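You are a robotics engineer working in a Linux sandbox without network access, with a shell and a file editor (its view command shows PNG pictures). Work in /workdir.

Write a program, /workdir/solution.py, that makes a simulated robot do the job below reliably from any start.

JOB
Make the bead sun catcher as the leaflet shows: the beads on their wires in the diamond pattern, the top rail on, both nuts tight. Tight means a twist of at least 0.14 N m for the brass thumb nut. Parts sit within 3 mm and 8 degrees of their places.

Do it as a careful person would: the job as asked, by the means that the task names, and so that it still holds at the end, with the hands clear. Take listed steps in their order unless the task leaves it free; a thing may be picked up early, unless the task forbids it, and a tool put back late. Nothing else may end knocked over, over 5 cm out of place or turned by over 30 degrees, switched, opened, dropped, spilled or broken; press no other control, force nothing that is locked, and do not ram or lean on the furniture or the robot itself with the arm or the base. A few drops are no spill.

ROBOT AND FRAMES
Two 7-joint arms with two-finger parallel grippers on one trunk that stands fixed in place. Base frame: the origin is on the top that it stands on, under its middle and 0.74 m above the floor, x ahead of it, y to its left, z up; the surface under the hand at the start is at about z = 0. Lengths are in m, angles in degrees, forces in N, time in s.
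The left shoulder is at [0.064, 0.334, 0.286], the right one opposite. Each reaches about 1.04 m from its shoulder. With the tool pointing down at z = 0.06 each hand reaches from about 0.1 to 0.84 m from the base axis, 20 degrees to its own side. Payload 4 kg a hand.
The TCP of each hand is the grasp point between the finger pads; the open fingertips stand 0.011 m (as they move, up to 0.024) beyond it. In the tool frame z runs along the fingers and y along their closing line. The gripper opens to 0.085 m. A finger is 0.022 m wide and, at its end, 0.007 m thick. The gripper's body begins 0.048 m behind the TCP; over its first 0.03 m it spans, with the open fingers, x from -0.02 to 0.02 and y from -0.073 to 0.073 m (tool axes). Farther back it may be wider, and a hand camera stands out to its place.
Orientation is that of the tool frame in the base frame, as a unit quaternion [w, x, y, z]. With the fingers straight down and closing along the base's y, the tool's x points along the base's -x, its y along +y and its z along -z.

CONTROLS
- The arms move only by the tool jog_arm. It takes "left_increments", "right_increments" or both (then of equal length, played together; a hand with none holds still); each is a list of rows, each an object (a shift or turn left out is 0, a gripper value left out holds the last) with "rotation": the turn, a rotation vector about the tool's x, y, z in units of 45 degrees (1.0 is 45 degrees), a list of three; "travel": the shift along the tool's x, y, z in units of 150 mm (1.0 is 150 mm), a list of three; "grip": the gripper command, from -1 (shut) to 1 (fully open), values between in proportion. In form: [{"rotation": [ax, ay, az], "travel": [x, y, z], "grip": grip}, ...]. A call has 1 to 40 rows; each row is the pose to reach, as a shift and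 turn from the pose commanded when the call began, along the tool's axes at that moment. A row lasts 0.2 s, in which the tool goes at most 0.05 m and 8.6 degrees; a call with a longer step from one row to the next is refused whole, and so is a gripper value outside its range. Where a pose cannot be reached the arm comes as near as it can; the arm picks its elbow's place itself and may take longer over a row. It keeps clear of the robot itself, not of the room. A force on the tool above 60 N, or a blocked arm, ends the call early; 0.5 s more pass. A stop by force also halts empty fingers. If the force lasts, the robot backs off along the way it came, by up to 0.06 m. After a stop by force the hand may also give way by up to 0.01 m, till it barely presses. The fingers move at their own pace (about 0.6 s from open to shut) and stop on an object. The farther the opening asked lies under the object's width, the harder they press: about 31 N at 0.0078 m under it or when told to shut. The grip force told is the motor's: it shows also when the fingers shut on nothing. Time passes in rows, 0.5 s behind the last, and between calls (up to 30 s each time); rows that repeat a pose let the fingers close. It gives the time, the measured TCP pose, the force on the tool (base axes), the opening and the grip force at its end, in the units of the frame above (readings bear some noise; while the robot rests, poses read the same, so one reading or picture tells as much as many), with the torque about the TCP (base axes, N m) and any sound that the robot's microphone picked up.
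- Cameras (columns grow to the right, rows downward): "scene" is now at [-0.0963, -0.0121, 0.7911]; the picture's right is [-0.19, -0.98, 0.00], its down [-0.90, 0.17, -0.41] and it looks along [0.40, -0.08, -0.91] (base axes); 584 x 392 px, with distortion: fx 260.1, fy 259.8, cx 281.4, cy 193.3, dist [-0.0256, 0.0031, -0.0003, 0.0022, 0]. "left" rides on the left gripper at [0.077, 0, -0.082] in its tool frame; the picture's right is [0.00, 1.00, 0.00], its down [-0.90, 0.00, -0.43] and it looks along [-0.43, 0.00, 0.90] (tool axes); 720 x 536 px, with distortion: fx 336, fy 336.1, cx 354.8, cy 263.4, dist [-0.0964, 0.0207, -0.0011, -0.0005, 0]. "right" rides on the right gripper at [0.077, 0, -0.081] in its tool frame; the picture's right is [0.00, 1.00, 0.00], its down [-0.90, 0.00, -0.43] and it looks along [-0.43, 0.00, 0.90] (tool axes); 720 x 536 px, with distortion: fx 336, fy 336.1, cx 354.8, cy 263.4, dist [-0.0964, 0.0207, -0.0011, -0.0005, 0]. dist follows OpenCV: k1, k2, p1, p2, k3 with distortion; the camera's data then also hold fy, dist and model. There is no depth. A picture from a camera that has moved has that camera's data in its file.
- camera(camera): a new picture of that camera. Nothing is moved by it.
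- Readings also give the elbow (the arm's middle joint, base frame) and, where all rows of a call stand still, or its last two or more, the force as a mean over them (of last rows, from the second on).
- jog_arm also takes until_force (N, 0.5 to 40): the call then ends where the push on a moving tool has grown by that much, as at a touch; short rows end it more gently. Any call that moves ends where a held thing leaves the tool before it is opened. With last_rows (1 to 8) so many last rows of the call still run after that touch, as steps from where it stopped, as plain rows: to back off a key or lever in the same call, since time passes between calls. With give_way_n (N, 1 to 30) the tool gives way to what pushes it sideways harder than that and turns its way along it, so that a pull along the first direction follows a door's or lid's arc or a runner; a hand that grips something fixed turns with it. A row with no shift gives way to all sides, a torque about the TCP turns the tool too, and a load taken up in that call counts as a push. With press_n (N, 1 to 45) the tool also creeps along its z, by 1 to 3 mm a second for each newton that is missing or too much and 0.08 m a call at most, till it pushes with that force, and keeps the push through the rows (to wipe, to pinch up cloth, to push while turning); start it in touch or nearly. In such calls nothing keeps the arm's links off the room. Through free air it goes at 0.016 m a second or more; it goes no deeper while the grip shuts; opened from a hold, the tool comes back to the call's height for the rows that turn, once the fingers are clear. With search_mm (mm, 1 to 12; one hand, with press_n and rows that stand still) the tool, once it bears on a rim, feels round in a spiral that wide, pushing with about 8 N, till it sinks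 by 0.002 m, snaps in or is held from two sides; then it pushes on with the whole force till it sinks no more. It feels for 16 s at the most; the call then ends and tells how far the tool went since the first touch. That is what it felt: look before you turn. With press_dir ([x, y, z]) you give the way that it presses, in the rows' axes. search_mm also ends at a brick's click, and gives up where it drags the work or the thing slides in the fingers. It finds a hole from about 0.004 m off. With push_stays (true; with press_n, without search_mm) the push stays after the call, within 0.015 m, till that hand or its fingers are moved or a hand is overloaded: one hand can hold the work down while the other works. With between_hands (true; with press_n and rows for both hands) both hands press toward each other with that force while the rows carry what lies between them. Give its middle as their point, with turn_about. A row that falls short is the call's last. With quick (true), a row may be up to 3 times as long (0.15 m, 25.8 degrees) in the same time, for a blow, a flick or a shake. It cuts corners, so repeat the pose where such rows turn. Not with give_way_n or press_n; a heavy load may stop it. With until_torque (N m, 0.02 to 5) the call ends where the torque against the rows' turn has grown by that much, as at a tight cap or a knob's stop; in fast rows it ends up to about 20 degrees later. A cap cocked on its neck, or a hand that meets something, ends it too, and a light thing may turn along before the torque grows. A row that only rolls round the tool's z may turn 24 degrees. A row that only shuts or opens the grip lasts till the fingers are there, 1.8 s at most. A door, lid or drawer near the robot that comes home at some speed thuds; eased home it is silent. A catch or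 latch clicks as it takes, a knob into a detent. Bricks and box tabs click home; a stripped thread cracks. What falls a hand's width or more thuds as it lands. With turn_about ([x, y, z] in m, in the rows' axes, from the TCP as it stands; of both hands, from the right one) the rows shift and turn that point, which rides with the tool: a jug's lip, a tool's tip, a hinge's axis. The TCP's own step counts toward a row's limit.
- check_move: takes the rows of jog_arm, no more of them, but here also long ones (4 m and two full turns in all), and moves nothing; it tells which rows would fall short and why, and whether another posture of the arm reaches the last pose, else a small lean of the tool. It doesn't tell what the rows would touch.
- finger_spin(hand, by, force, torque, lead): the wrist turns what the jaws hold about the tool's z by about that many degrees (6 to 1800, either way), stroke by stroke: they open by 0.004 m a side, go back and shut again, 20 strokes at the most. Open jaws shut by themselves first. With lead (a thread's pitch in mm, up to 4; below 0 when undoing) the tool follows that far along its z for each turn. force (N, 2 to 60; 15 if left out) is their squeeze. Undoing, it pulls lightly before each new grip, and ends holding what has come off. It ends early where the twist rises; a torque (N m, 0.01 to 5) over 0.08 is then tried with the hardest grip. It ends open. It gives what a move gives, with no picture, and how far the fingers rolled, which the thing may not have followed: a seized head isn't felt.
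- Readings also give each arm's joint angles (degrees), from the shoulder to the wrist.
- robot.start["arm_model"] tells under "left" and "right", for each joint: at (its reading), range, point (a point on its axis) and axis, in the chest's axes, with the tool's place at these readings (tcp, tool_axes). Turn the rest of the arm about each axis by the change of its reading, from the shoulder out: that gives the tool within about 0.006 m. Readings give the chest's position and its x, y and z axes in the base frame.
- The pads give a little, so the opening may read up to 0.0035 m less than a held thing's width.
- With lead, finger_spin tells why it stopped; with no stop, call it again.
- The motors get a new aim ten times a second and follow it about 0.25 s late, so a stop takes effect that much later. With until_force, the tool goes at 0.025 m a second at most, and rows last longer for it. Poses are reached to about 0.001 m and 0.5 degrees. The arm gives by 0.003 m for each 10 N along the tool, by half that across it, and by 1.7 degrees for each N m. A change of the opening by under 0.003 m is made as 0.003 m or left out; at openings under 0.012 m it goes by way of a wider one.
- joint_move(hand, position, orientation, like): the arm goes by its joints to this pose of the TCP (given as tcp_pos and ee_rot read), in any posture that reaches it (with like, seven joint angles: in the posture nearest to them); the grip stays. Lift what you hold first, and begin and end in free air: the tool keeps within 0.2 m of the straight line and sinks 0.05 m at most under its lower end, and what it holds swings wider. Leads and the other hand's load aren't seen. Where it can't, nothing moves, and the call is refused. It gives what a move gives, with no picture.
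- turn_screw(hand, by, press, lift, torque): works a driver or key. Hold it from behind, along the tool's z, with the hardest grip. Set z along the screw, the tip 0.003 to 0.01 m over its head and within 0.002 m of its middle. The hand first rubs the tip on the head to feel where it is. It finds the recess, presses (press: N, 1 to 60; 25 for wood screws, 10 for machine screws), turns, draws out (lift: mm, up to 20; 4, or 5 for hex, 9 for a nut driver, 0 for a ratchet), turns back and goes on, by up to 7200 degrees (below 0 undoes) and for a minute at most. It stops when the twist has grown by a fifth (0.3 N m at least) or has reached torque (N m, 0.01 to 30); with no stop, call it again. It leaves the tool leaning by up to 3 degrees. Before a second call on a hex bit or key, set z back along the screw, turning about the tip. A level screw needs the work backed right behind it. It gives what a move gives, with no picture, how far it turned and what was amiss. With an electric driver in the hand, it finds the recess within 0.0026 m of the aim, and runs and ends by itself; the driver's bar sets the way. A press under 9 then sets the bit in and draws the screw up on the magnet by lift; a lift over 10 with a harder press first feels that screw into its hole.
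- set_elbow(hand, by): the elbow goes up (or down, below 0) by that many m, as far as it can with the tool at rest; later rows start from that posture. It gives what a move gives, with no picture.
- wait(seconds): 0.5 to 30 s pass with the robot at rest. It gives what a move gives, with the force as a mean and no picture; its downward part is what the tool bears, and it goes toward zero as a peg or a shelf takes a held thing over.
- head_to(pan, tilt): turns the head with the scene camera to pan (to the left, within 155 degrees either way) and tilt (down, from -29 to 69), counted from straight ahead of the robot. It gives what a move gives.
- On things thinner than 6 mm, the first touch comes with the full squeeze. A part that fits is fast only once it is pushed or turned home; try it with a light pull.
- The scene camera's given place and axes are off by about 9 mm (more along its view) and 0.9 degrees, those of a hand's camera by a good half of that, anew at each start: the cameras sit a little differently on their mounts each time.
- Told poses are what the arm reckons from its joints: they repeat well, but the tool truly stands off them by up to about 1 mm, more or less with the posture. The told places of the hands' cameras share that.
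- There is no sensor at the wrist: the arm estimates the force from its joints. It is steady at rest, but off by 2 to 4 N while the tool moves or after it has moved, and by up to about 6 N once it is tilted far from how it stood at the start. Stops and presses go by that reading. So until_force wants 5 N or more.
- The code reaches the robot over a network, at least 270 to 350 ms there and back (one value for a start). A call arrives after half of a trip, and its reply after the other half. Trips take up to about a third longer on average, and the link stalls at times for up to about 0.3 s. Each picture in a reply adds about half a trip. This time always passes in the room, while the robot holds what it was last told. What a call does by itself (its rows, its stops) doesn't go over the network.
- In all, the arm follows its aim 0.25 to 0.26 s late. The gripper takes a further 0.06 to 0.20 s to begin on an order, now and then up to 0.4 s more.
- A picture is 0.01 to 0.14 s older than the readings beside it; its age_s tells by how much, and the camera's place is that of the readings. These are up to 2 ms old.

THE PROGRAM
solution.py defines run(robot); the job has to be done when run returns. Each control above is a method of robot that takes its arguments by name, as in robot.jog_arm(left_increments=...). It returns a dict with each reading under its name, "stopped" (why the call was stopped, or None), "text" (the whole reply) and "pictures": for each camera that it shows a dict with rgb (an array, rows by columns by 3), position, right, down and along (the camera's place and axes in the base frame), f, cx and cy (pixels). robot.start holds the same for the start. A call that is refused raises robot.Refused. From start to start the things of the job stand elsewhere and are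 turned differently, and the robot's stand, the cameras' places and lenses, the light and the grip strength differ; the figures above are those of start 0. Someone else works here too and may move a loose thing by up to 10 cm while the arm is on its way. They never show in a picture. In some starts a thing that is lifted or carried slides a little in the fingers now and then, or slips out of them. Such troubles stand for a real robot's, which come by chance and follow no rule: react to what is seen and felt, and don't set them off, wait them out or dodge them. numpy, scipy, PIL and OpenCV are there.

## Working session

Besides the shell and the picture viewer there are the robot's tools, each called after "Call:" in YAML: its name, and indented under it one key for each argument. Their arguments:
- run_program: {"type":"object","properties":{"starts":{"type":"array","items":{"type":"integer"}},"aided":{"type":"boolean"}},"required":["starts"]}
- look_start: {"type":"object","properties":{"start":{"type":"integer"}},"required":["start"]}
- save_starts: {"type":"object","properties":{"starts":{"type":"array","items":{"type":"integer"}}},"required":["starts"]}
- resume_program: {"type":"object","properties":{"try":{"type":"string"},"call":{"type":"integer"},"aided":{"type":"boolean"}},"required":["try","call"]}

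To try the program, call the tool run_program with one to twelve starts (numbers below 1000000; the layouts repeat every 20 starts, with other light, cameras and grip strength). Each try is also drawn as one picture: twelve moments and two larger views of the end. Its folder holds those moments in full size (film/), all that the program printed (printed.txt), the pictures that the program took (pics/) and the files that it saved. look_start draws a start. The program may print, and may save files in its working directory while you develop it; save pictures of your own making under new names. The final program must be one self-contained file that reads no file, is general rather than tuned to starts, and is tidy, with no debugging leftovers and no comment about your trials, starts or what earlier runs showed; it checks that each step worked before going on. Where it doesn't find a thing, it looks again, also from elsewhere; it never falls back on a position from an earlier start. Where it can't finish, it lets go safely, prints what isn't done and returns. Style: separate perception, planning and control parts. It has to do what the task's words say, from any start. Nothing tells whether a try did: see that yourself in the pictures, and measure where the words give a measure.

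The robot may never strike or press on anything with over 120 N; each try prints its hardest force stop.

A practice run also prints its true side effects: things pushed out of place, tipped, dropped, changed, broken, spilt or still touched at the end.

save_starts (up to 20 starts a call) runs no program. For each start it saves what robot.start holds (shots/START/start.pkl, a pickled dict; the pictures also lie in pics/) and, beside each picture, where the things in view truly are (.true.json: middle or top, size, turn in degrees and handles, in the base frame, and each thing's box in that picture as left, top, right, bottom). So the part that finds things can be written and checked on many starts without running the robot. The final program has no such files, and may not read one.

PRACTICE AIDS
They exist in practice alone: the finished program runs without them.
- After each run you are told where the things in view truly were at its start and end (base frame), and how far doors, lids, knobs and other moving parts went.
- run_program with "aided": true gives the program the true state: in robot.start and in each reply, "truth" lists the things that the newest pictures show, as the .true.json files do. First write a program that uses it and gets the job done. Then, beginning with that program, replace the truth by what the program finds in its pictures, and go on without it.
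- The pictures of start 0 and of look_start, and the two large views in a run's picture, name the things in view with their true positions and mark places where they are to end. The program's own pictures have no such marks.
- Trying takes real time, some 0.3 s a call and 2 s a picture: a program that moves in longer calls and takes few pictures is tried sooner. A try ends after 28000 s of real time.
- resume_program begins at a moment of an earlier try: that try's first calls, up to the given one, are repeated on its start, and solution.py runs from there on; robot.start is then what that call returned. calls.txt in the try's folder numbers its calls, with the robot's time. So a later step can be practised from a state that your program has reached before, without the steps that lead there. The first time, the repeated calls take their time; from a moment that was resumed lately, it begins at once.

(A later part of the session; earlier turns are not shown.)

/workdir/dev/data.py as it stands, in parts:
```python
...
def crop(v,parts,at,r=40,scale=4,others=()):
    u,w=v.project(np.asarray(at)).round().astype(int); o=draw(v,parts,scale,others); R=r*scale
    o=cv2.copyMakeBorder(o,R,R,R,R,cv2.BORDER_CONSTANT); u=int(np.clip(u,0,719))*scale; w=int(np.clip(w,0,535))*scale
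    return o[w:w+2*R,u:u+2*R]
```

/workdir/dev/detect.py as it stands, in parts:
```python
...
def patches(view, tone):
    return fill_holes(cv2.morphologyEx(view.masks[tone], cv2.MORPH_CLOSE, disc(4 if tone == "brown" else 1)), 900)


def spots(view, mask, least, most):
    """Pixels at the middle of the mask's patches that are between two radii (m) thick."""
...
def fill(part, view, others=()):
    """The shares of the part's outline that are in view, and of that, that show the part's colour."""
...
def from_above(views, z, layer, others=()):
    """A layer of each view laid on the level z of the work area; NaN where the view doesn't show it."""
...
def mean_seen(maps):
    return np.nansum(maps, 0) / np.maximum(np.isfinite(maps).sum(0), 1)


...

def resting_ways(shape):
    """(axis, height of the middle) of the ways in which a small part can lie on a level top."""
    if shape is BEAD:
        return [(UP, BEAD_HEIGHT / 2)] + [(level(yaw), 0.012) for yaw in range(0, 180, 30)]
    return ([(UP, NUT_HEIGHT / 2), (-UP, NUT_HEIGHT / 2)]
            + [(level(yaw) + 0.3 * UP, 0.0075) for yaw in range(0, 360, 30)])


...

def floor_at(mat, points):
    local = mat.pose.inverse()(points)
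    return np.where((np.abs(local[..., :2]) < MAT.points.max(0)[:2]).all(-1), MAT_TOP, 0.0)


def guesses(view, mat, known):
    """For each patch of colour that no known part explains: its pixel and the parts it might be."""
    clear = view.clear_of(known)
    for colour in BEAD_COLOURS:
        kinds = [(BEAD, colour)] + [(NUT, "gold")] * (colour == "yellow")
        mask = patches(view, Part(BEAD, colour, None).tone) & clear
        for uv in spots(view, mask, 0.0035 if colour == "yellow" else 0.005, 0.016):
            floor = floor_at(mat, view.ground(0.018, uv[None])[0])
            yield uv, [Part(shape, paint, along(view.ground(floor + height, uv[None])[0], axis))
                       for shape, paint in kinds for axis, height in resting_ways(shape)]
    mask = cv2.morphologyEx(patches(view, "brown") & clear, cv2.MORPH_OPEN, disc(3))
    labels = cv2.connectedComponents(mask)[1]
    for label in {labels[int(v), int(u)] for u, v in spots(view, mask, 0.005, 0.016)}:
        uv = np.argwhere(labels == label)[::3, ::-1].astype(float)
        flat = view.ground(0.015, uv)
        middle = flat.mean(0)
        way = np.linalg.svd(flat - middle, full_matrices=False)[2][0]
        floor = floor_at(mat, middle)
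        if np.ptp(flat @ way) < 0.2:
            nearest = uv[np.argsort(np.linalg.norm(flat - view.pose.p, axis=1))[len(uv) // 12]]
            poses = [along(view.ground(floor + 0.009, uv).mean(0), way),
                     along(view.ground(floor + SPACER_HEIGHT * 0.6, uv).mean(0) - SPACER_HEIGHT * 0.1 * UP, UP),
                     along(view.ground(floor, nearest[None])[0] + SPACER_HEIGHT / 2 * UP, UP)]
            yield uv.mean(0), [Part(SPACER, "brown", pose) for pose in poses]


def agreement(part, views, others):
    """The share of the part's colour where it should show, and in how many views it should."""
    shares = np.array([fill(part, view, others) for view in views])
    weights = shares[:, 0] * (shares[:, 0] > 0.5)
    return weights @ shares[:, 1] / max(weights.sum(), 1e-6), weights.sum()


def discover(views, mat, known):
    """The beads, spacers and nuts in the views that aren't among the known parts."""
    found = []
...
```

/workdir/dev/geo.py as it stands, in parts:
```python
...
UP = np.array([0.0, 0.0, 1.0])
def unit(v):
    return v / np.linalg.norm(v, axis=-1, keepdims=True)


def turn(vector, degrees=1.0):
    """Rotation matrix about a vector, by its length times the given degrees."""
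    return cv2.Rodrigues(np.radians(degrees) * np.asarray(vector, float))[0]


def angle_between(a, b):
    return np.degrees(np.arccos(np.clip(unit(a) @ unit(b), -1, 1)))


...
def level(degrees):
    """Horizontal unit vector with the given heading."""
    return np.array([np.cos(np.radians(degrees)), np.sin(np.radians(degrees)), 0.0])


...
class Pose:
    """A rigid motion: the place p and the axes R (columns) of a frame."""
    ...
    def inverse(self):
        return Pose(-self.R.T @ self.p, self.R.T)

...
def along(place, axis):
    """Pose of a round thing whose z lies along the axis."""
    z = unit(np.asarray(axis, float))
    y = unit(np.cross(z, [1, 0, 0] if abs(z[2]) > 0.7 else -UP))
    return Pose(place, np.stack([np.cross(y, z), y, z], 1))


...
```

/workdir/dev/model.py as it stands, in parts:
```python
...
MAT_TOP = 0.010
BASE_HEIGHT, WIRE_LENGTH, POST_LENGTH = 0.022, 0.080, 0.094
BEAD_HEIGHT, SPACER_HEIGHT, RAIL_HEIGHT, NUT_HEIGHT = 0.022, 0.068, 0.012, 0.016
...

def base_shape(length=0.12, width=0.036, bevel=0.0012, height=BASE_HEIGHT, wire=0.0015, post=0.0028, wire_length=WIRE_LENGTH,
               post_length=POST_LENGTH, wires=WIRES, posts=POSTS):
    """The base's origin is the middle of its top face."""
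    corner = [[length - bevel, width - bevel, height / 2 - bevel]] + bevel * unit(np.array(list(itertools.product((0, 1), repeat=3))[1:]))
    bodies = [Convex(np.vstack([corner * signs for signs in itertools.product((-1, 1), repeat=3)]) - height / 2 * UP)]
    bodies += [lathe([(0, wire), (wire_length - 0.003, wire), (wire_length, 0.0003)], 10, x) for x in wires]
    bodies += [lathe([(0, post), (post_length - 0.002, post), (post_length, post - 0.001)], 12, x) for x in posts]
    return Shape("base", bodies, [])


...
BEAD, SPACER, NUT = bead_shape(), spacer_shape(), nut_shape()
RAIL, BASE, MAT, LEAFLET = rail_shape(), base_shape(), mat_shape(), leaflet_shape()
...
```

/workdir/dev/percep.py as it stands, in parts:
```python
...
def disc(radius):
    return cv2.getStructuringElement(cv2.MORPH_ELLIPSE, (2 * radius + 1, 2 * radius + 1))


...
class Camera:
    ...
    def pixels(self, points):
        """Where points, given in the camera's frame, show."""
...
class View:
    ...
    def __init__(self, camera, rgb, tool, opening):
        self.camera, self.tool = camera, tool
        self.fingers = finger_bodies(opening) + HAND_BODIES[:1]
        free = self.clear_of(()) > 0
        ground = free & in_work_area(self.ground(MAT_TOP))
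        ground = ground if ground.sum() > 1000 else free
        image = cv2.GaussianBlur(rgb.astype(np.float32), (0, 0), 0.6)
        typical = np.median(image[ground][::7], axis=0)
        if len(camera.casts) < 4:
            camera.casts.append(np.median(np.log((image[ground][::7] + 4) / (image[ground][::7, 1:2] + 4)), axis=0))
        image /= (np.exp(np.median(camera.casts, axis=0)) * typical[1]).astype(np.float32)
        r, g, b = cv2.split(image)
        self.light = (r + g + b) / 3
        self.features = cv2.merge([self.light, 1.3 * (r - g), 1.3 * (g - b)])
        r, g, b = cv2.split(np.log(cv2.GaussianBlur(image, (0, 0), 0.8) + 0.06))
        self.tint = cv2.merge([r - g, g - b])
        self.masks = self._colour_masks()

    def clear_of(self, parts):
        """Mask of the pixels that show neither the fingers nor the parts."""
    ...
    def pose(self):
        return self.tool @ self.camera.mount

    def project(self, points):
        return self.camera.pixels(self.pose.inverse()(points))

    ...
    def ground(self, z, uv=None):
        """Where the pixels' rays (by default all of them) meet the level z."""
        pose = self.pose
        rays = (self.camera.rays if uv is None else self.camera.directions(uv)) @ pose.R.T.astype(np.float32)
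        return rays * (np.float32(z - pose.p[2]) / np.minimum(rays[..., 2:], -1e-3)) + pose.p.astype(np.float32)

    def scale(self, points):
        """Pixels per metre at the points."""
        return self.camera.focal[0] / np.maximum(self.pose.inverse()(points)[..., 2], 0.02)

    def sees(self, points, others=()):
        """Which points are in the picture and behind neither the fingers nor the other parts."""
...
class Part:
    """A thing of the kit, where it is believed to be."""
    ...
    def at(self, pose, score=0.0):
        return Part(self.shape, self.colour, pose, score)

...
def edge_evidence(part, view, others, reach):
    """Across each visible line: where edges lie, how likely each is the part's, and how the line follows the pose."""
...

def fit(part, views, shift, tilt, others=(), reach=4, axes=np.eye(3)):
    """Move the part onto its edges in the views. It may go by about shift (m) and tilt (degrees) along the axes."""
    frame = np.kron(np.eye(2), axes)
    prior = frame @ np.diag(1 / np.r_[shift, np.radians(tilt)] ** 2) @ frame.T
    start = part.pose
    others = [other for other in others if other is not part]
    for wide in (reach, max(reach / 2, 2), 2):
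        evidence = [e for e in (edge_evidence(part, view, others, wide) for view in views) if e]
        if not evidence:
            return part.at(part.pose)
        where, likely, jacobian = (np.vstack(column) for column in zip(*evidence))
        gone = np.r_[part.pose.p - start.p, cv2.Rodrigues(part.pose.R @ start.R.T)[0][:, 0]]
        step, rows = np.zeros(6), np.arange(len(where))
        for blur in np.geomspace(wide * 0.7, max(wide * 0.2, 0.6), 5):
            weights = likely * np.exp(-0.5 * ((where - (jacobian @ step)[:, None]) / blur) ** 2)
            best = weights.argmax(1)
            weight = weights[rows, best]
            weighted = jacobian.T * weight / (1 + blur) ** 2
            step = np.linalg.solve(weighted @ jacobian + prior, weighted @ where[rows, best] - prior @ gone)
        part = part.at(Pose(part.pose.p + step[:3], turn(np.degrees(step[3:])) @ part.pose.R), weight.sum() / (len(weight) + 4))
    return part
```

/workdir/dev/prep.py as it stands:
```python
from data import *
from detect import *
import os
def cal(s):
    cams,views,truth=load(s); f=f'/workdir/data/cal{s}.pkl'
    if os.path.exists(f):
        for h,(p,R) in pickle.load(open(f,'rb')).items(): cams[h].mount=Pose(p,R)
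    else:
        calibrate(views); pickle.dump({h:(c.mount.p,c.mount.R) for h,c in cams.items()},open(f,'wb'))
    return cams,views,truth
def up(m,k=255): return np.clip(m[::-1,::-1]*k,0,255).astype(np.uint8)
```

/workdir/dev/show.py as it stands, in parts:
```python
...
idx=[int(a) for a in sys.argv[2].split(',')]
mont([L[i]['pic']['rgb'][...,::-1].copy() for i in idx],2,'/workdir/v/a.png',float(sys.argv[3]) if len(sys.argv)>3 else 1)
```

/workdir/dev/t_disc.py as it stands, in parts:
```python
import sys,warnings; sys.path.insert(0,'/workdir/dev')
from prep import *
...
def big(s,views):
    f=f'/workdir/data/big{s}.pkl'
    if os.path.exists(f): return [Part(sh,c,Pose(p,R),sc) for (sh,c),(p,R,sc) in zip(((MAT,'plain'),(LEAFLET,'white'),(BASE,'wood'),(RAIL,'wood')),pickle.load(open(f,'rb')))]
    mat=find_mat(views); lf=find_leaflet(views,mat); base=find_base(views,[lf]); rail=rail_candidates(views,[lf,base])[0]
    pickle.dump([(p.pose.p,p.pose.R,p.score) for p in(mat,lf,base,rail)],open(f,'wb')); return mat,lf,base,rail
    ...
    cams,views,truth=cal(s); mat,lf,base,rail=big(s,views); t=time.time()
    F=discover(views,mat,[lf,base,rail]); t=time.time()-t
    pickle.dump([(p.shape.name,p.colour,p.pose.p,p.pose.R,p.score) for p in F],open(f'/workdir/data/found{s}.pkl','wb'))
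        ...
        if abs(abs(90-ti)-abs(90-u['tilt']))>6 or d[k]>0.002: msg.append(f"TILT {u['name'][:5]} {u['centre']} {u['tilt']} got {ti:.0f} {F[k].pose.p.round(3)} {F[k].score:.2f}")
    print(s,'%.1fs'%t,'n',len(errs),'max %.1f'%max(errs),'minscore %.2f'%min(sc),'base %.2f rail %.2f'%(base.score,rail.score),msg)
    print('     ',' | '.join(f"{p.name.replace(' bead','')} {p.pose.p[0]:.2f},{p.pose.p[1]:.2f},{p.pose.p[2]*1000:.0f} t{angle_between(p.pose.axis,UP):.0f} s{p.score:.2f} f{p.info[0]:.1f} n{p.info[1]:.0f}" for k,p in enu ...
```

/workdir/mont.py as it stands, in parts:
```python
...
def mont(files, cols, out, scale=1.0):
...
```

```bash
cd /workdir && python - <<'E'
s=open('dev/model.py').read()
s=s.replace("= 0.022, 0.080, 0.094","= 0.024, 0.079, 0.092").replace("bevel=0.0012,","bevel=0.003,")
open('dev/model.py','w').write(s)
s=open('dev/detect.py').read()
a=s.index("def resting_ways")
s=s[:a]+'''def floor_at(mat, points):
    local = mat.pose.inverse()(points)
    return np.where((np.abs(local[..., :2]) < MAT.points.max(0)[:2]).all(-1), MAT_TOP, 0.0)


def belongs_here(mat, point):
    """Whether a place is near enough to the mat for a part of this kit."""
    return (np.abs(mat.pose.inverse()(point)[:2]) < MAT.points.max(0)[:2] + 0.19).all()


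def resting_ways(shape):
    """(axis, height of the middle) of the ways in which a small part can rest on a level top."""
    if shape is BEAD:
        return [(UP, BEAD_HEIGHT / 2)] + [(level(yaw), 0.012) for yaw in range(0, 180, 30)]
    lying = [(level(yaw) + rise * UP, height) for yaw in range(0, 360, 40) for rise, height in ((0, 0.011), (0.55, 0.01))]
    return [(UP, NUT_HEIGHT / 2), (-UP, NUT_HEIGHT / 2)] + lying


def settle(part, views, others, reach, rise=0.004):
    """Fit a part that rests on something; rise is how unsure its height is."""
    if abs(part.pose.axis[2]) > 0.96 and part.shape is not RAIL:
        upright = along(part.pose.p, np.sign(part.pose.axis[2]) * UP)
        return fit(part.at(upright), views, (0.02, 0.02, rise), (0.3, 0.3, 0.01), others, reach)
    return fit(part, views, (0.02, 0.02, rise), (6, 6, 6), others, reach)


def best_first(parts):
    return sorted(parts, key=lambda part: -part.score)


def small_part_guesses(view, mat, colour, uv, others):
    """The beads or nuts that a round patch might be, each fitted to the view."""
    def at_pixel(uv, height):
        return view.ground(floor_at(mat, view.ground(0.018, uv[None])[0]) + height, uv[None])[0]

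    middles = [at_pixel(uv, BEAD_HEIGHT / 2)] + [at_pixel(uv, BEAD_HEIGHT) - BEAD_HEIGHT / 2 * UP] * (colour == "white")
    reach = int(np.clip(0.003 * view.scale(middles[0]), 4, 9))
    round_one = best_first(settle(Part(BEAD, colour, Pose(p)), [view], others, reach, 0.002) for p in middles)[0]
    if round_one.score < 0.2:
        return []
    kinds = [(BEAD, colour, view.project(round_one.pose.p))] + [(NUT, "gold", uv)] * (colour == "yellow")
    return [settle(Part(shape, paint, along(at_pixel(pixel, height), axis)), [view], others, reach, 0.002)
            for shape, paint, pixel in kinds for axis, height in resting_ways(shape)]


def spacer_guesses(view, mat, pixels, others):
    """The standing or lying spacers that a long patch might be, each fitted to the view."""
    flat = view.ground(0.015, pixels)
    middle = flat.mean(0)
    way = np.linalg.svd(flat - middle, full_matrices=False)[2][0]
    if np.ptp(flat @ way) > 0.25:
        return []
    nearest = pixels[np.argsort(np.linalg.norm(flat - view.pose.p, axis=1))[len(pixels) // 12]]
    floor = floor_at(mat, view.ground(0.005, nearest[None])[0])
    poses = [along(view.ground(floor + 0.011, pixels).mean(0), way),
             along(view.ground(floor + SPACER_HEIGHT * 0.6, pixels).mean(0) - SPACER_HEIGHT * 0.1 * UP, UP),
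             along(view.ground(floor, nearest[None])[0] + SPACER_HEIGHT / 2 * UP, UP)]
    rough = [settle(Part(SPACER, "brown", pose), [view], others, 14, 0.002) for pose in poses]
    return [settle(spacer, [view], others, 5, 0.002) for spacer in rough]


def agreement(part, views, others):
    """How much of the part's colour shows where it should (1 is enough), and in how many views it should."""
    shares = np.array([fill(part, view, others) for view in views])
    weights = shares[:, 0] * (shares[:, 0] > 0.5)
    enough = 0.22 if part.colour == "white" else 0.5
    return weights @ shares[:, 1] / max(weights.sum(), 1e-6) / enough, weights.sum()


def discover(views, mat, known):
    """The beads, spacers and nuts in the views that aren't among the known parts."""
    found = []

    def consider(guesses):
        guesses = [part for part in best_first(guesses)[:4] if part.score > 0.25]
        if len(views) > 1:
            guesses = best_first(settle(part, views, known + found, 5) for part in guesses)
        for part in guesses[:1]:
            part.info = agreement(part, views, known + found)  # dev
            apart = all(np.linalg.norm(part.pose.p - other.pose.p) > 0.015 for other in known + found)
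            if (part.score > 0.42 and apart and belongs_here(mat, part.pose.p)
                    and agreement(part, views, known + found)[0] > 1):
                found.append(part)

    for colour in ("red", "blue", "green", "orange", "yellow", "brown", "white"):
        for view in views:
            mask = patches(view, "gold" if colour == "yellow" else colour) & view.clear_of(known + found)
            if colour == "brown":
                mask = cv2.morphologyEx(mask, cv2.MORPH_OPEN, disc(3))
                labels = cv2.connectedComponents(mask)[1]
                for label in {labels[int(v), int(u)] for u, v in spots(view, mask, 0.005, 0.016)}:
                    consider(spacer_guesses(view, mat, np.argwhere(labels == label)[::3, ::-1].astype(float), known + found))
            else:
                for uv in spots(view, mask, 0.0045, 0.016):
                    if belongs_here(mat, view.ground(0.018, uv[None])[0]):
                        consider(small_part_guesses(view, mat, colour, uv, known + found))
    return found
'''
open('dev/detect.py','w').write(s)
E
rm data/big*.pkl; sed -i "s/p.score>0.55/p.score>0.45/" dev/t_disc.py
export OMP_NUM_THREADS=1 OPENBLAS_NUM_THREADS=1; python dev/t_disc.py 'range(0,10)' > /tmp/a 2>&1 & python dev/t_disc.py 'range(10,20)' > /tmp/b 2>&1; wait; cat /tmp/a /tmp/b
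```

```text
0 7.5s n 15 max 3.1 minscore 0.54 base 0.56 rail 0.64 ['TILT white [0.144, -0.405, 0.011] 0 got 0 [ 0.146 -0.404  0.013] 0.54']
      nut 0.40,-0.28,18 t0 s0.53 f1.6 n4 | nut 0.23,0.17,18 t0 s0.59 f2.0 n6 | spacer 0.32,0.14,44 t0 s0.47 f1.8 n5
1 7.2s n 15 max 1.0 minscore 0.54 base 0.53 rail 0.70 []
      nut 0.39,0.28,17 t0 s0.55 f1.4 n5 | nut 0.48,-0.18,10 t92 s0.49 f2.0 n4 | spacer 0.29,0.24,44 t0 s0.47 f1.7 n5 | spacer 0.48,-0.14,34 t0 s0.47 f1.9 n4
2 8.0s n 15 max 1.2 minscore 0.52 base 0.56 rail 0.74 ['TILT red r [0.488, 0.112, 0.012] 74 got 80 [0.488 0.112 0.013] 0.52']
      nut 0.46,0.22,18 t0 s0.58 f2.0 n5 | nut 0.46,-0.14,18 t0 s0.52 f2.0 n4 | spacer 0.25,0.12,44 t0 s0.63 f1.8 n7 | spacer 0.45,-0.18,44 t0 s0.56 f1.8 n4
3 7.5s n 15 max 1.7 minscore 0.58 base 0.55 rail 0.70 []
      nut 0.41,0.36,9 t180 s0.57 f1.8 n4 | nut 0.45,-0.28,17 t0 s0.53 f2.0 n3 | spacer 0.36,0.33,34 t0 s0.60 f1.8 n5 | spacer 0.45,-0.03,43 t0 s0.57 f2.0 n4
4 7.2s n 15 max 1.3 minscore 0.58 base 0.54 rail 0.77 []
      nut 0.30,0.30,18 t0 s0.60 f1.7 n5 | nut 0.51,-0.23,9 t0 s0.60 f1.9 n5 | spacer 0.43,0.27,44 t0 s0.43 f1.7 n3 | spacer 0.46,-0.24,45 t0 s0.57 f1.8 n4
5 7.6s n 15 max 0.8 minscore 0.56 base 0.50 rail 0.76 []
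      nut 0.42,-0.38,19 t0 s0.61 f1.9 n4 | nut 0.22,0.13,18 t0 s0.61 f2.0 n7 | spacer 0.35,-0.40,44 t0 s0.69 f2.0 n5
6 7.1s n 15 max 1.3 minscore 0.48 base 0.54 rail 0.61 ['TILT white [0.484, -0.264, 0.012] 75 got 82 [ 0.484 -0.265  0.011] 0.48']
      nut 0.45,0.33,9 t61 s0.58 f2.0 n4 | nut 0.40,-0.17,17 t0 s0.51 f1.5 n4 | spacer 0.18,0.29,35 t0 s0.53 f1.9 n3 | spacer 0.42,-0.12,43 t0 s0.45 f1.8 n5
7 7.0s n 15 max 1.3 minscore 0.57 base 0.52 rail 0.73 []
      nut 0.22,0.33,9 t0 s0.58 f1.9 n4 | nut 0.43,-0.10,18 t0 s0.62 f2.0 n5 | spacer 0.30,0.37,11 t91 s0.56 f1.3 n5
8 7.9s n 15 max 3.3 minscore 0.44 base 0.39 rail 0.53 ['TILT red r [0.143, 0.222, 0.011] 180 got 0 [0.145 0.223 0.013] 0.46', 'TILT white [0.172, -0.349, 0.011] 0 got 0 [ 0.172 -0.348  0.013] 0.46']
      green 0.29,-0.16,20 t0 s0.44 f1.6 n5 | nut 0.24,0.30,19 t0 s0.55 f1.9 n5 | nut 0.48,-0.23,11 t90 s0.47 f2.0 n5 | spacer 0.46,0.22,44 t0 s0.48 f1.9 n5
9 7.8s n 15 max 1.4 minscore 0.60 base 0.56 rail 0.65 []
      nut 0.35,-0.32,19 t0 s0.58 f1.7 n5 | nut 0.39,0.17,18 t0 s0.58 f1.6 n5 | spacer 0.43,-0.32,44 t0 s0.54 f1.9 n4 | spacer 0.51,0.16,10 t90 s0.59 f2.0 n4
10 7.7s n 15 max 1.8 minscore 0.47 base 0.43 rail 0.65 []
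      nut 0.27,0.29,18 t0 s0.49 f1.5 n5 | nut 0.44,0.05,18 t0 s0.49 f2.0 n5 | spacer 0.27,0.38,44 t0 s0.58 f1.9 n4 | spacer 0.43,-0.02,43 t0 s0.52 f2.0 n4
11 8.2s n 15 max 2.8 minscore 0.48 base 0.49 rail 0.70 ['TILT red r [0.332, -0.316, 0.011] 0 got 0 [ 0.331 -0.316  0.013] 0.56', 'TILT white [0.39, -0.349, 0.011] 180 got 0 [ 0.389 -0.349  0.013] 0.56']
      nut 0.51,-0.25,8 t0 s0.54 f2.0 n5 | nut 0.19,0.21,18 t0 s0.55 f1.9 n7 | spacer 0.45,0.10,44 t0 s0.57 f1.8 n5 | spacer 0.44,0.18,44 t0 s0.56 f1.8 n4
12 7.4s n 15 max 1.3 minscore 0.58 base 0.57 rail 0.73 []
      nut 0.34,0.24,18 t0 s0.51 f1.3 n5 | nut 0.43,0.06,18 t0 s0.61 f2.0 n5 | spacer 0.38,0.31,44 t0 s0.54 f1.9 n5 | spacer 0.50,0.01,15 t98 s0.45 f1.9 n5
13 7.7s n 15 max 1.5 minscore 0.55 base 0.58 rail 0.76 []
      nut 0.40,-0.21,17 t0 s0.53 f1.9 n5 | nut 0.28,0.16,19 t0 s0.50 f1.4 n6 | spacer 0.27,0.10,44 t0 s0.58 f1.7 n7
14 7.6s n 15 max 1.4 minscore 0.48 base 0.47 rail 0.69 []
      nut 0.40,0.29,18 t0 s0.54 f1.5 n4 | nut 0.34,-0.28,18 t0 s0.58 f2.0 n5 | spacer 0.46,-0.07,44 t0 s0.46 f1.9 n5
15 6.6s n 15 max 1.1 minscore 0.52 base 0.63 rail 0.79 []
      nut 0.49,0.33,10 t92 s0.56 f2.0 n2 | nut 0.36,-0.10,18 t0 s0.57 f2.0 n7 | spacer 0.27,0.48,10 t90 s0.43 f1.1 n4 | spacer 0.43,0.17,44 t0 s0.54 f1.6 n4
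16 7.1s n 15 max 1.1 minscore 0.48 base 0.58 rail 0.72 []
      nut 0.43,0.37,18 t0 s0.58 f2.0 n4 | nut 0.45,-0.20,17 t0 s0.54 f2.0 n4 | spacer 0.17,0.41,10 t91 s0.43 f1.2 n3
17 8.0s n 15 max 1.0 minscore 0.43 base 0.53 rail 0.75 []
      nut 0.37,-0.39,18 t0 s0.57 f2.0 n5 | nut 0.29,-0.01,18 t0 s0.58 f1.8 n8 | spacer 0.41,0.17,44 t0 s0.53 f1.9 n4
18 8.3s n 15 max 1.8 minscore 0.54 base 0.50 rail 0.69 []
      nut 0.42,-0.09,18 t0 s0.56 f2.0 n5 | nut 0.29,0.21,18 t0 s0.50 f1.6 n5 | spacer 0.45,0.28,44 t0 s0.44 f1.6 n2 | spacer 0.50,-0.29,34 t0 s0.52 f1.8 n3
19 6.3s n 15 max 2.3 minscore 0.55 base 0.55 rail 0.76 ['TILT blue  [0.194, 0.388, 0.021] 0 got 0 [0.194 0.387 0.023] 0.58']
      nut 0.29,0.43,9 t0 s0.61 f2.0 n5 | nut 0.50,-0.15,8 t0 s0.46 f1.6 n4 | spacer 0.25,0.29,45 t0 s0.49 f1.8 n5 | spacer 0.46,-0.09,45 t0 s0.51 f1.9 n5
```

```bash
cd /workdir && cat > /tmp/t.py <<'E'
import sys,warnings; sys.path.insert(0,'/workdir/dev')
from prep import *
from t_disc import big
out=[]
for s in (0,5,7,8,13,14,16,17):
    cams,views,truth=cal(s); o=list(big(s,views))
    m=[mean_seen(from_above(views,z,lambda v:patches(v,'brown'),o[2:])) for z in (0.012,0.04,0.065)]
    out.append(np.dstack([up(np.minimum(m[1],m[2])),up(m[0]),up(m[0])]))
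mont(out,3,'/workdir/v/a.png',0.85)
E
python /tmp/t.py
```

```text
(no output)
```

View /workdir/v/a.png

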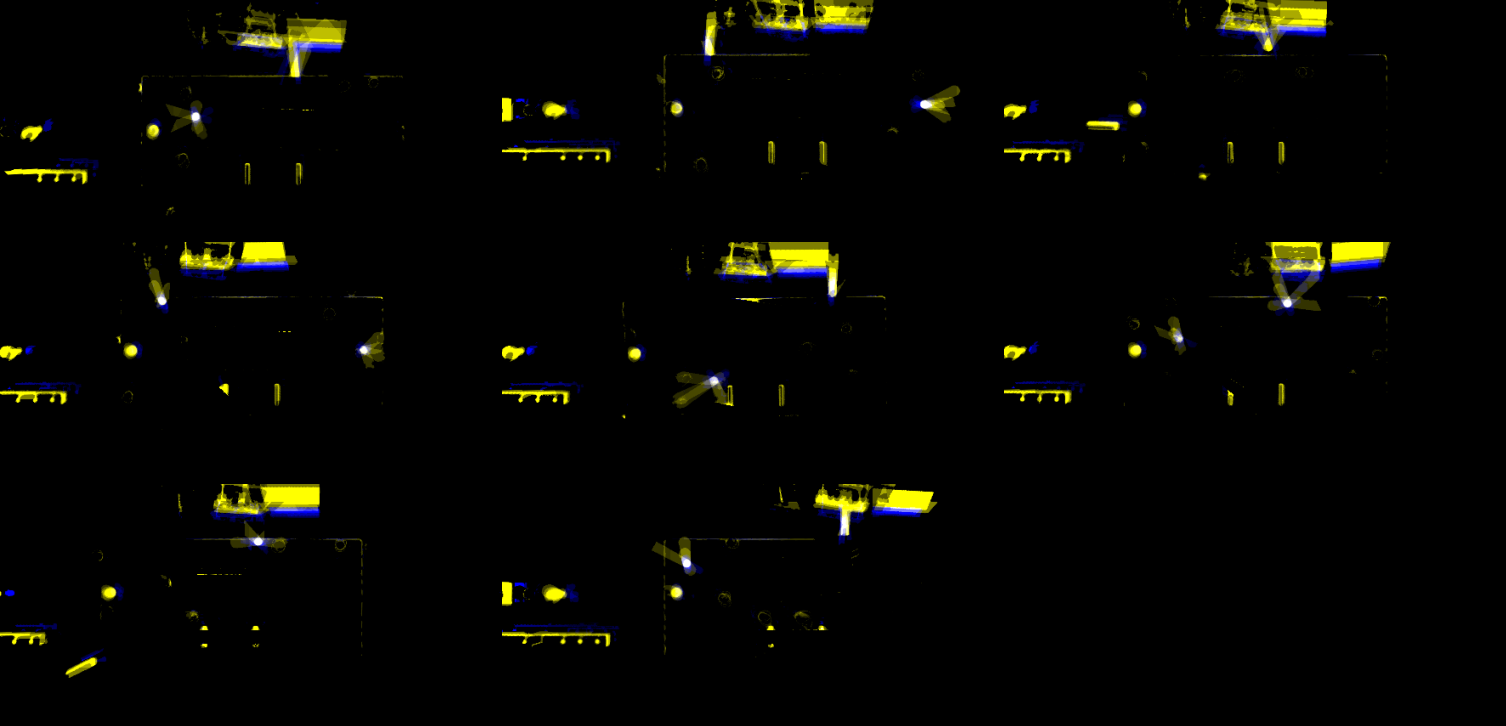

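```bash
cd /workdir && cat > /tmp/t.py <<'E'
import sys,warnings; sys.path.insert(0,'/workdir/dev')
from prep import *
out=[]
for s,p in ((0,(0.46,-0.12)),(5,(0.50,0.12)),(13,(0.51,-0.18)),(17,(0.51,-0.2)),(7,(0.49,-0.02)),(12,(0.5,0.01))):
    cams,views,truth=cal(s); X=np.array([*p,0.03])
    vs=[v for v in views if v.sees(X[None]+[[0,0,0],[0.03,0,0.02],[-0.03,0,-0.02]]).all()]
    vs=sorted(vs,key=lambda v:np.linalg.norm(v.pose.p-X))[:3]
    out+=[crop(v,[],X,62,2) for v in vs]+[np.zeros((10,10,3),np.uint8)]*(3-len(vs))
mont(out,6,'/workdir/v/a.png',1)
E
python /tmp/t.py
```

```text
(no output)
```

View /workdir/v/a.png

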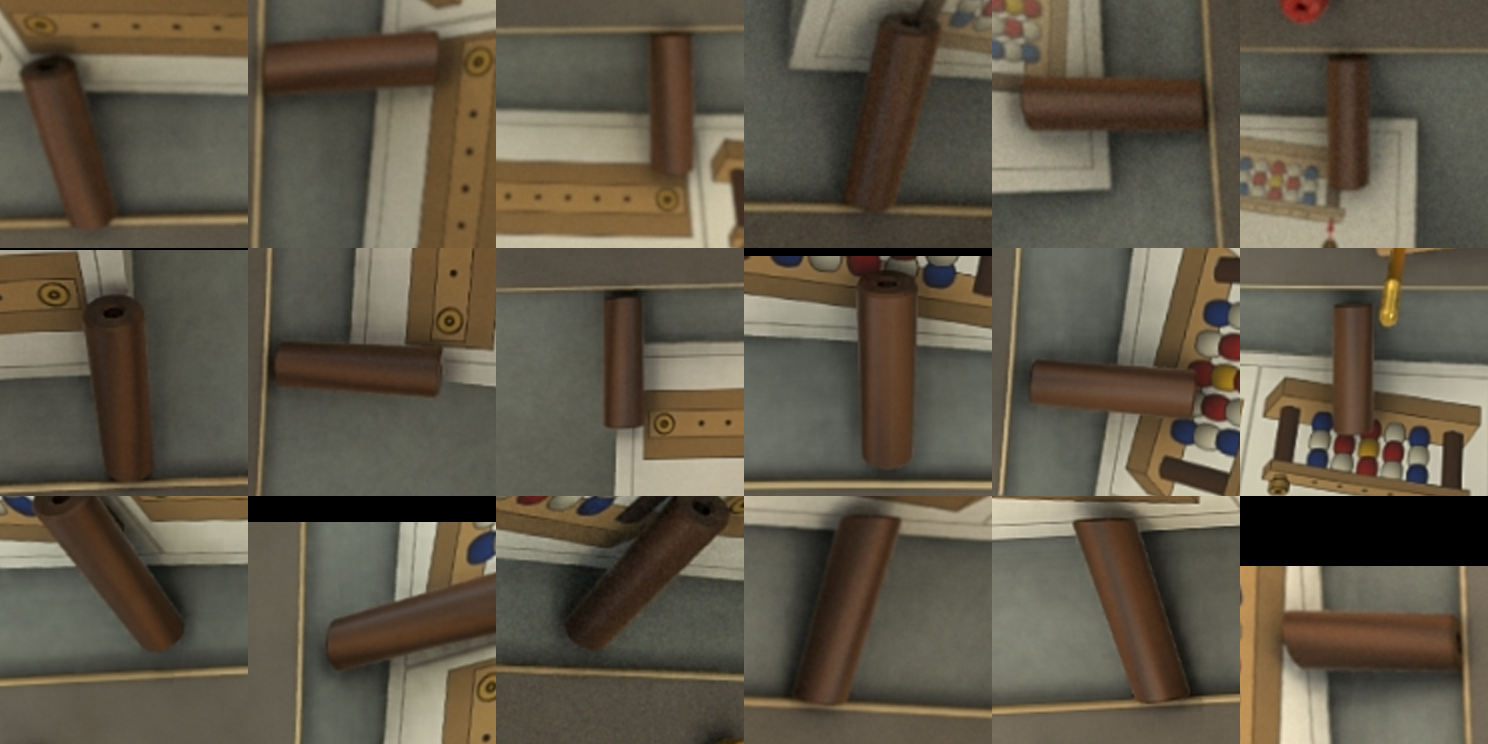

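```bash
cd /workdir && python - <<'E'
s=open('dev/detect.py').read()
a=s.index("def spacer_guesses"); b=s.index("def agreement")
s=s[:a]+'''def spacer_guesses(view, mat, pixels, others):
    """The standing, leaning or lying spacers that a long patch might be, each fitted to the view."""
    flat = view.ground(0.011, pixels)
    way = np.linalg.svd(flat - flat.mean(0), full_matrices=False)[2][0]
    order = np.argsort(flat @ way)
    if np.ptp(flat @ way) > 0.25:
        return []
    poses = []
    for end, inward in ((order[:len(order) // 6 + 1], way), (order[-len(order) // 6:], -way)):
        floor = floor_at(mat, flat[end].mean(0))
        foot = view.ground(floor + 0.008, pixels[end]).mean(0) - 0.004 * inward
        to_eye = view.pose.p - foot
        upward = unit(to_eye - (to_eye @ inward) * inward)
        for rise in np.radians([0, 25, 50, 75]):
            axis = np.cos(rise) * inward + np.sin(rise) * upward
            poses.append(along(foot + SPACER_HEIGHT / 2 * axis, axis))
        poses.append(along(view.ground(floor + 0.004, pixels[end]).mean(0) + (SPACER_HEIGHT / 2 - 0.004) * UP, UP))
    rough = best_first(settle(Part(SPACER, "brown", pose), [view], others, 12) for pose in poses)
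    return [settle(spacer, [view], others, 5) for spacer in rough[:6]]


'''+s[b:]
s=s.replace('''            guesses = best_first(settle(part, views, known + found, 5) for part in guesses)
''','''            guesses = [settle(part, views, known + found, 9) if part.shape is SPACER else part for part in guesses]
            guesses = best_first(settle(part, views, known + found, 5) for part in guesses)
''').replace("part.score > 0.42 and","part.score > (0.36 if part.shape is SPACER else 0.42) and")
s+='''

def refine_mounts(views, parts):
    """Adjust the cameras' mounts and the parts' places together, on all their edges."""
    cameras = list({id(view.camera): view.camera for view in views}.values())
    mounts = [camera.mount for camera in cameras]
    for wide in (5, 3, 2):
        sigmas = [np.r_[[0.003] * 3, np.radians([0.4] * 3)]] * len(cameras)
        sigmas += [np.r_[[0.0002] * 3, np.radians([0.04] * 3)]] * len(views)
        gone = [pose_change(mount, camera.mount, mount.R) for mount, camera in zip(mounts, cameras)] + [np.zeros(6)] * len(views)
        for part in parts:
            flat = standing_pose(part)
            sigmas.append(np.r_[0.02, 0.02, 0.0002, np.radians([0.1, 0.1, 1])] if flat else np.r_[[0.01] * 3, [0.05] * 3])
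            gone.append(pose_change(flat or part.pose, part.pose))
        evidence = []
        for (k, view), (j, part) in itertools.product(enumerate(views), enumerate(parts)):
            edges = edge_evidence(part, view, [other for other in parts if other is not part], wide)
            if edges:
                where, likely, own = edges
                pulls, twists = own[:, :3], own[:, 3:] + np.cross(part.pose.p - view.pose.p, own[:, :3])
                jacobian = np.zeros((len(own), len(sigmas), 6), np.float32)
                jacobian[:, cameras.index(view.camera)] = -np.c_[pulls @ view.pose.R, twists @ view.pose.R]
                jacobian[:, len(cameras) + k] = jacobian[:, cameras.index(view.camera)]
                jacobian[:, len(cameras) + len(views) + j] = own
                evidence.append((where, likely * 0.2, jacobian.reshape(len(own), -1)))
        steps = snap_to_edges(evidence, np.diag(np.concatenate(sigmas) ** -2), np.concatenate(gone), wide)[0].reshape(-1, 6)
        for camera, step in zip(cameras, steps):
            camera.mount = camera.mount @ Pose(step[:3], turn(np.degrees(step[3:])))
        for part, step in zip(parts, steps[-len(parts):]):
            part.pose = stepped(part.pose, step)


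def standing_pose(part):
    """The pose of a part that stands level on the table or the mat; None if it doesn't."""
    foot = (part.shape.points @ part.pose.R.T)[:, 2].min() + part.pose.p[2]
    floor = MAT_TOP if foot > MAT_TOP / 2 else 0.0
    up = np.sign(part.pose.axis[2]) * UP
    if part.shape is RAIL or angle_between(part.pose.axis, up) > 2 or abs(foot - floor) > 0.004:
        return None
    R = turn(np.degrees(np.cross(part.pose.axis, up))) @ part.pose.R
    return Pose(np.r_[part.pose.p[:2], floor - (part.shape.points @ R.T)[:, 2].min()], R)
'''
open('dev/detect.py','w').write(s)
s=open('dev/percep.py').read()
a=s.index("def fit(")
s=s[:a]+'''def pose_change(old, new, axes=np.eye(3)):
    return np.r_[(new.p - old.p) @ axes, cv2.Rodrigues(new.R @ old.R.T)[0][:, 0] @ axes]


def stepped(pose, step):
    return Pose(pose.p + step[:3], turn(np.degrees(step[3:])) @ pose.R)


def snap_to_edges(evidence, prior, gone, reach):
    """The step that brings the lines onto their likeliest edges, and how well they then agree (0 to 1)."""
    where, likely, jacobian = (np.vstack(column) for column in zip(*evidence))
    step, rows = np.zeros(len(gone)), np.arange(len(where))
    for blur in np.geomspace(reach * 0.7, max(reach * 0.2, 0.6), 5):
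        weights = likely * np.exp(-0.5 * ((where - (jacobian @ step)[:, None]) / blur) ** 2)
        best = weights.argmax(1)
        weight = weights[rows, best]
        weighted = jacobian.T * weight / (1 + blur) ** 2
        step = np.linalg.solve(weighted @ jacobian + prior, weighted @ where[rows, best] - prior @ gone)
    return step, weight.sum() / (len(weight) + 4)


def fit(part, views, shift, tilt, others=(), reach=4, axes=np.eye(3)):
    """Move the part onto its edges in the views. It may go by about shift (m) and tilt (degrees) along the axes."""
    frame = np.kron(np.eye(2), axes)
    prior = frame @ np.diag(1 / np.r_[shift, np.radians(tilt)] ** 2) @ frame.T
    start = part.pose
    others = [other for other in others if other is not part]
    for wide in (reach, max(reach / 2, 2), 2):
        evidence = [edges for edges in (edge_evidence(part, view, others, wide) for view in views) if edges]
        if not evidence:
            return part.at(part.pose)
        step, score = snap_to_edges(evidence, prior, pose_change(start, part.pose), wide)
        part = part.at(stepped(part.pose, step), score)
    return part
'''
s=s.replace('''        r, g, b = cv2.split(image)
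        self.light = (r + g + b) / 3
        self.features = cv2.merge([self.light, 1.3 * (r - g), 1.3 * (g - b)])
''','''        self.light = image.mean(2)
        r, g, b = cv2.split(2 * np.sqrt(image + 0.1))
        self.features = cv2.merge([(r + g + b) / 3, 1.3 * (r - g), 1.3 * (g - b)])
''')
open('dev/percep.py','w').write(s)
s=open('dev/t_disc.py').read()
s=s.replace("F=discover(views,mat,[lf,base,rail]); t=","F=discover(views,mat,[lf,base,rail]); m0={h:c.mount for h,c in cams.items()}; refine_mounts(views,F+[base,rail]); F2=[settle(p,views,F+[base,rail],3) for p in F]\n    for p,q in zip(F,F2): p.pose=q.pose; p.score=q.score\n    base.score=fit(base,views,(.01,.01,.01),(1,1,1),F).score\n    dm=[np.round(np.linalg.norm(m0[h].p-c.mount.p)*1000,1).item() for h,c in cams.items()]; t=")
s=s.replace("'max %.1f'%max(errs)","'max %.1f mean %.2f'%(max(errs),np.mean(errs)),dm").replace("if k not in used and not","if k not in used and p.shape is not NUT and not")
open('dev/t_disc.py','w').write(s)
E
export OMP_NUM_THREADS=1 OPENBLAS_NUM_THREADS=1; python dev/t_disc.py 'range(0,10)' > /tmp/a 2>&1 & python dev/t_disc.py 'range(10,20)' > /tmp/b 2>&1; wait; cat /tmp/a /tmp/b | paste - - | sed 's/spacer/sp/g; s/ f[0-9.]* n/ n/g'
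```

```text
0 11.2s n 15 max 0.7 mean 0.49 [0.3, 0.6] minscore 0.00 base 0.54 rail 0.64 []	      green 0.24,-0.21,21 t0 s0.00 n5 | orange 0.29,0.24,21 t0 s0.00 n5 | sp 0.45,-0.09,23 t65 s0.51 n5 | sp 0.32,0.14,44 t0 s0.00 n5
1 10.2s n 15 max 0.8 mean 0.30 [0.7, 0.6] minscore 0.00 base 0.54 rail 0.70 []	      green 0.29,-0.11,21 t0 s0.00 n7 | orange 0.34,0.34,21 t0 s0.00 n5 | sp 0.29,0.24,44 t0 s0.00 n5 | sp 0.48,-0.14,34 t0 s0.00 n4
2 12.3s n 14 max 1.2 mean 0.36 [0.7, 0.2] minscore 0.00 base 0.60 rail 0.74 ['MISS yello [0.508, -0.347, 0.011] 0']	      green 0.29,-0.21,21 t0 s0.00 n6 | orange 0.34,0.24,21 t0 s0.00 n5 | sp 0.25,0.12,44 t0 s0.00 n7 | sp 0.45,-0.18,44 t0 s0.00 n4
3 11.4s n 15 max 2.2 mean 0.94 [0.5, 0.5] minscore 0.00 base 0.56 rail 0.70 ['TILT red r [0.158, 0.158, 0.012] 90 got 94 [0.156 0.157 0.012] 0.52']	      green 0.29,-0.16,21 t0 s0.00 n5 | orange 0.34,0.29,21 t0 s0.00 n5 | sp 0.36,0.33,34 t0 s0.00 n5 | sp 0.45,-0.03,44 t0 s0.00 n4
4 11.4s n 15 max 1.0 mean 0.55 [0.3, 0.7] minscore 0.00 base 0.55 rail 0.77 []	      green 0.29,-0.16,21 t0 s0.00 n6 | orange 0.34,0.29,21 t0 s0.00 n5 | sp 0.43,0.27,44 t0 s0.00 n3 | sp 0.46,-0.24,44 t0 s0.00 n4
5 12.5s n 15 max 0.6 mean 0.27 [1.2, 0.6] minscore 0.00 base 0.56 rail 0.76 []	      green 0.29,-0.26,21 t0 s0.00 n5 | orange 0.34,0.19,21 t0 s0.00 n5 | sp 0.35,-0.40,44 t0 s0.00 n5 | sp 0.50,0.11,25 t63 s0.56 n3
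6 13.0s n 15 max 1.1 mean 0.57 [1.4, 0.5] minscore 0.00 base 0.57 rail 0.61 []	      green 0.29,-0.16,21 t0 s0.00 n5 | orange 0.34,0.29,21 t0 s0.00 n5 | sp 0.18,0.29,34 t0 s0.00 n3 | sp 0.42,-0.12,44 t0 s0.00 n5
7 11.4s n 15 max 1.2 mean 0.74 [0.6, 0.4] minscore 0.00 base 0.56 rail 0.73 []	      green 0.29,-0.16,21 t0 s0.00 n7 | orange 0.34,0.29,21 t0 s0.00 n5 | sp 0.30,0.37,11 t89 s0.57 n5 | sp 0.51,-0.02,32 t43 s0.40 n4
8 14.7s n 14 max 0.9 mean 0.52 [0.4, 2.8] minscore 0.00 base 0.54 rail 0.53 ['MISS red r [0.143, 0.222, 0.011] 180']	      green 0.29,-0.16,21 t0 s0.00 n5 | orange 0.34,0.29,21 t0 s0.00 n5 | sp 0.46,0.22,44 t0 s0.00 n5
9 13.5s n 15 max 1.7 mean 0.53 [0.4, 0.3] minscore 0.00 base 0.57 rail 0.65 []	      green 0.29,-0.26,21 t0 s0.00 n5 | orange 0.34,0.19,21 t0 s0.00 n5 | sp 0.43,-0.32,44 t0 s0.00 n4 | sp 0.51,0.16,11 t90 s0.59 n4
10 11.5s n 15 max 0.9 mean 0.38 [1.0, 1.7] minscore 0.00 base 0.50 rail 0.65 []	      green 0.29,-0.06,21 t0 s0.00 n7 | orange 0.34,0.39,21 t0 s0.00 n5 | sp 0.27,0.38,44 t0 s0.00 n4 | sp 0.43,-0.02,44 t0 s0.00 n4
11 11.6s n 15 max 1.7 mean 1.12 [0.7, 0.3] minscore 0.00 base 0.53 rail 0.70 []	      green 0.29,-0.16,21 t0 s0.00 n6 | orange 0.34,0.29,21 t0 s0.00 n5 | sp 0.45,0.10,44 t0 s0.00 n5 | sp 0.44,0.18,44 t0 s0.00 n4
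12 11.5s n 15 max 0.9 mean 0.47 [0.7, 0.6] minscore 0.00 base 0.56 rail 0.73 []	      green 0.29,-0.11,21 t0 s0.00 n7 | orange 0.34,0.34,21 t0 s0.00 n5 | sp 0.38,0.31,44 t0 s0.00 n5 | sp 0.50,0.01,15 t98 s0.51 n5
13 11.7s n 15 max 1.1 mean 0.46 [0.7, 0.6] minscore 0.00 base 0.60 rail 0.76 []	      green 0.29,-0.16,21 t0 s0.00 n6 | orange 0.34,0.28,21 t0 s0.00 n5 | sp 0.27,0.10,44 t0 s0.00 n7 | sp 0.50,-0.18,29 t50 s0.51 n3
14 11.5s n 15 max 1.5 mean 0.51 [0.2, 0.6] minscore 0.00 base 0.50 rail 0.69 []	      green 0.29,-0.16,21 t0 s0.00 n6 | orange 0.34,0.29,21 t0 s0.00 n5 | sp 0.46,-0.07,44 t0 s0.00 n5 | sp 0.37,0.19,44 t0 s0.00 n5
15 10.2s n 15 max 1.8 mean 0.42 [0.2, 0.8] minscore 0.00 base 0.61 rail 0.79 []	      green 0.29,-0.06,21 t0 s0.00 n7 | orange 0.34,0.39,21 t0 s0.00 n5 | sp 0.27,0.48,11 t90 s0.47 n4 | sp 0.43,0.17,44 t0 s0.00 n4
16 11.0s n 15 max 0.7 mean 0.42 [0.8, 0.3] minscore 0.00 base 0.57 rail 0.72 []	      green 0.29,-0.11,21 t0 s0.00 n7 | orange 0.34,0.34,21 t0 s0.00 n5 | sp 0.17,0.41,10 t91 s0.49 n3 | sp 0.46,-0.01,44 t0 s0.00 n3
17 13.4s n 15 max 0.8 mean 0.30 [0.6, 0.5] minscore 0.00 base 0.55 rail 0.75 []	      green 0.29,-0.26,21 t0 s0.00 n5 | orange 0.34,0.19,21 t0 s0.00 n5 | sp 0.41,0.17,44 t0 s0.00 n4 | sp 0.51,-0.21,28 t56 s0.51 n5
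18 13.4s n 15 max 1.0 mean 0.58 [0.9, 0.7] minscore 0.00 base 0.52 rail 0.69 []	      green 0.29,-0.16,21 t0 s0.00 n5 | orange 0.34,0.29,21 t0 s0.00 n5 | sp 0.45,0.28,44 t0 s0.00 n2 | sp 0.50,-0.29,34 t0 s0.00 n3
19 10.2s n 15 max 1.0 mean 0.61 [0.9, 0.7] minscore 0.00 base 0.59 rail 0.76 []	      green 0.29,-0.06,21 t0 s0.00 n7 | orange 0.34,0.39,21 t0 s0.00 n5 | sp 0.25,0.29,44 t0 s0.00 n5 | sp 0.46,-0.09,44 t0 s0.00 n5
```

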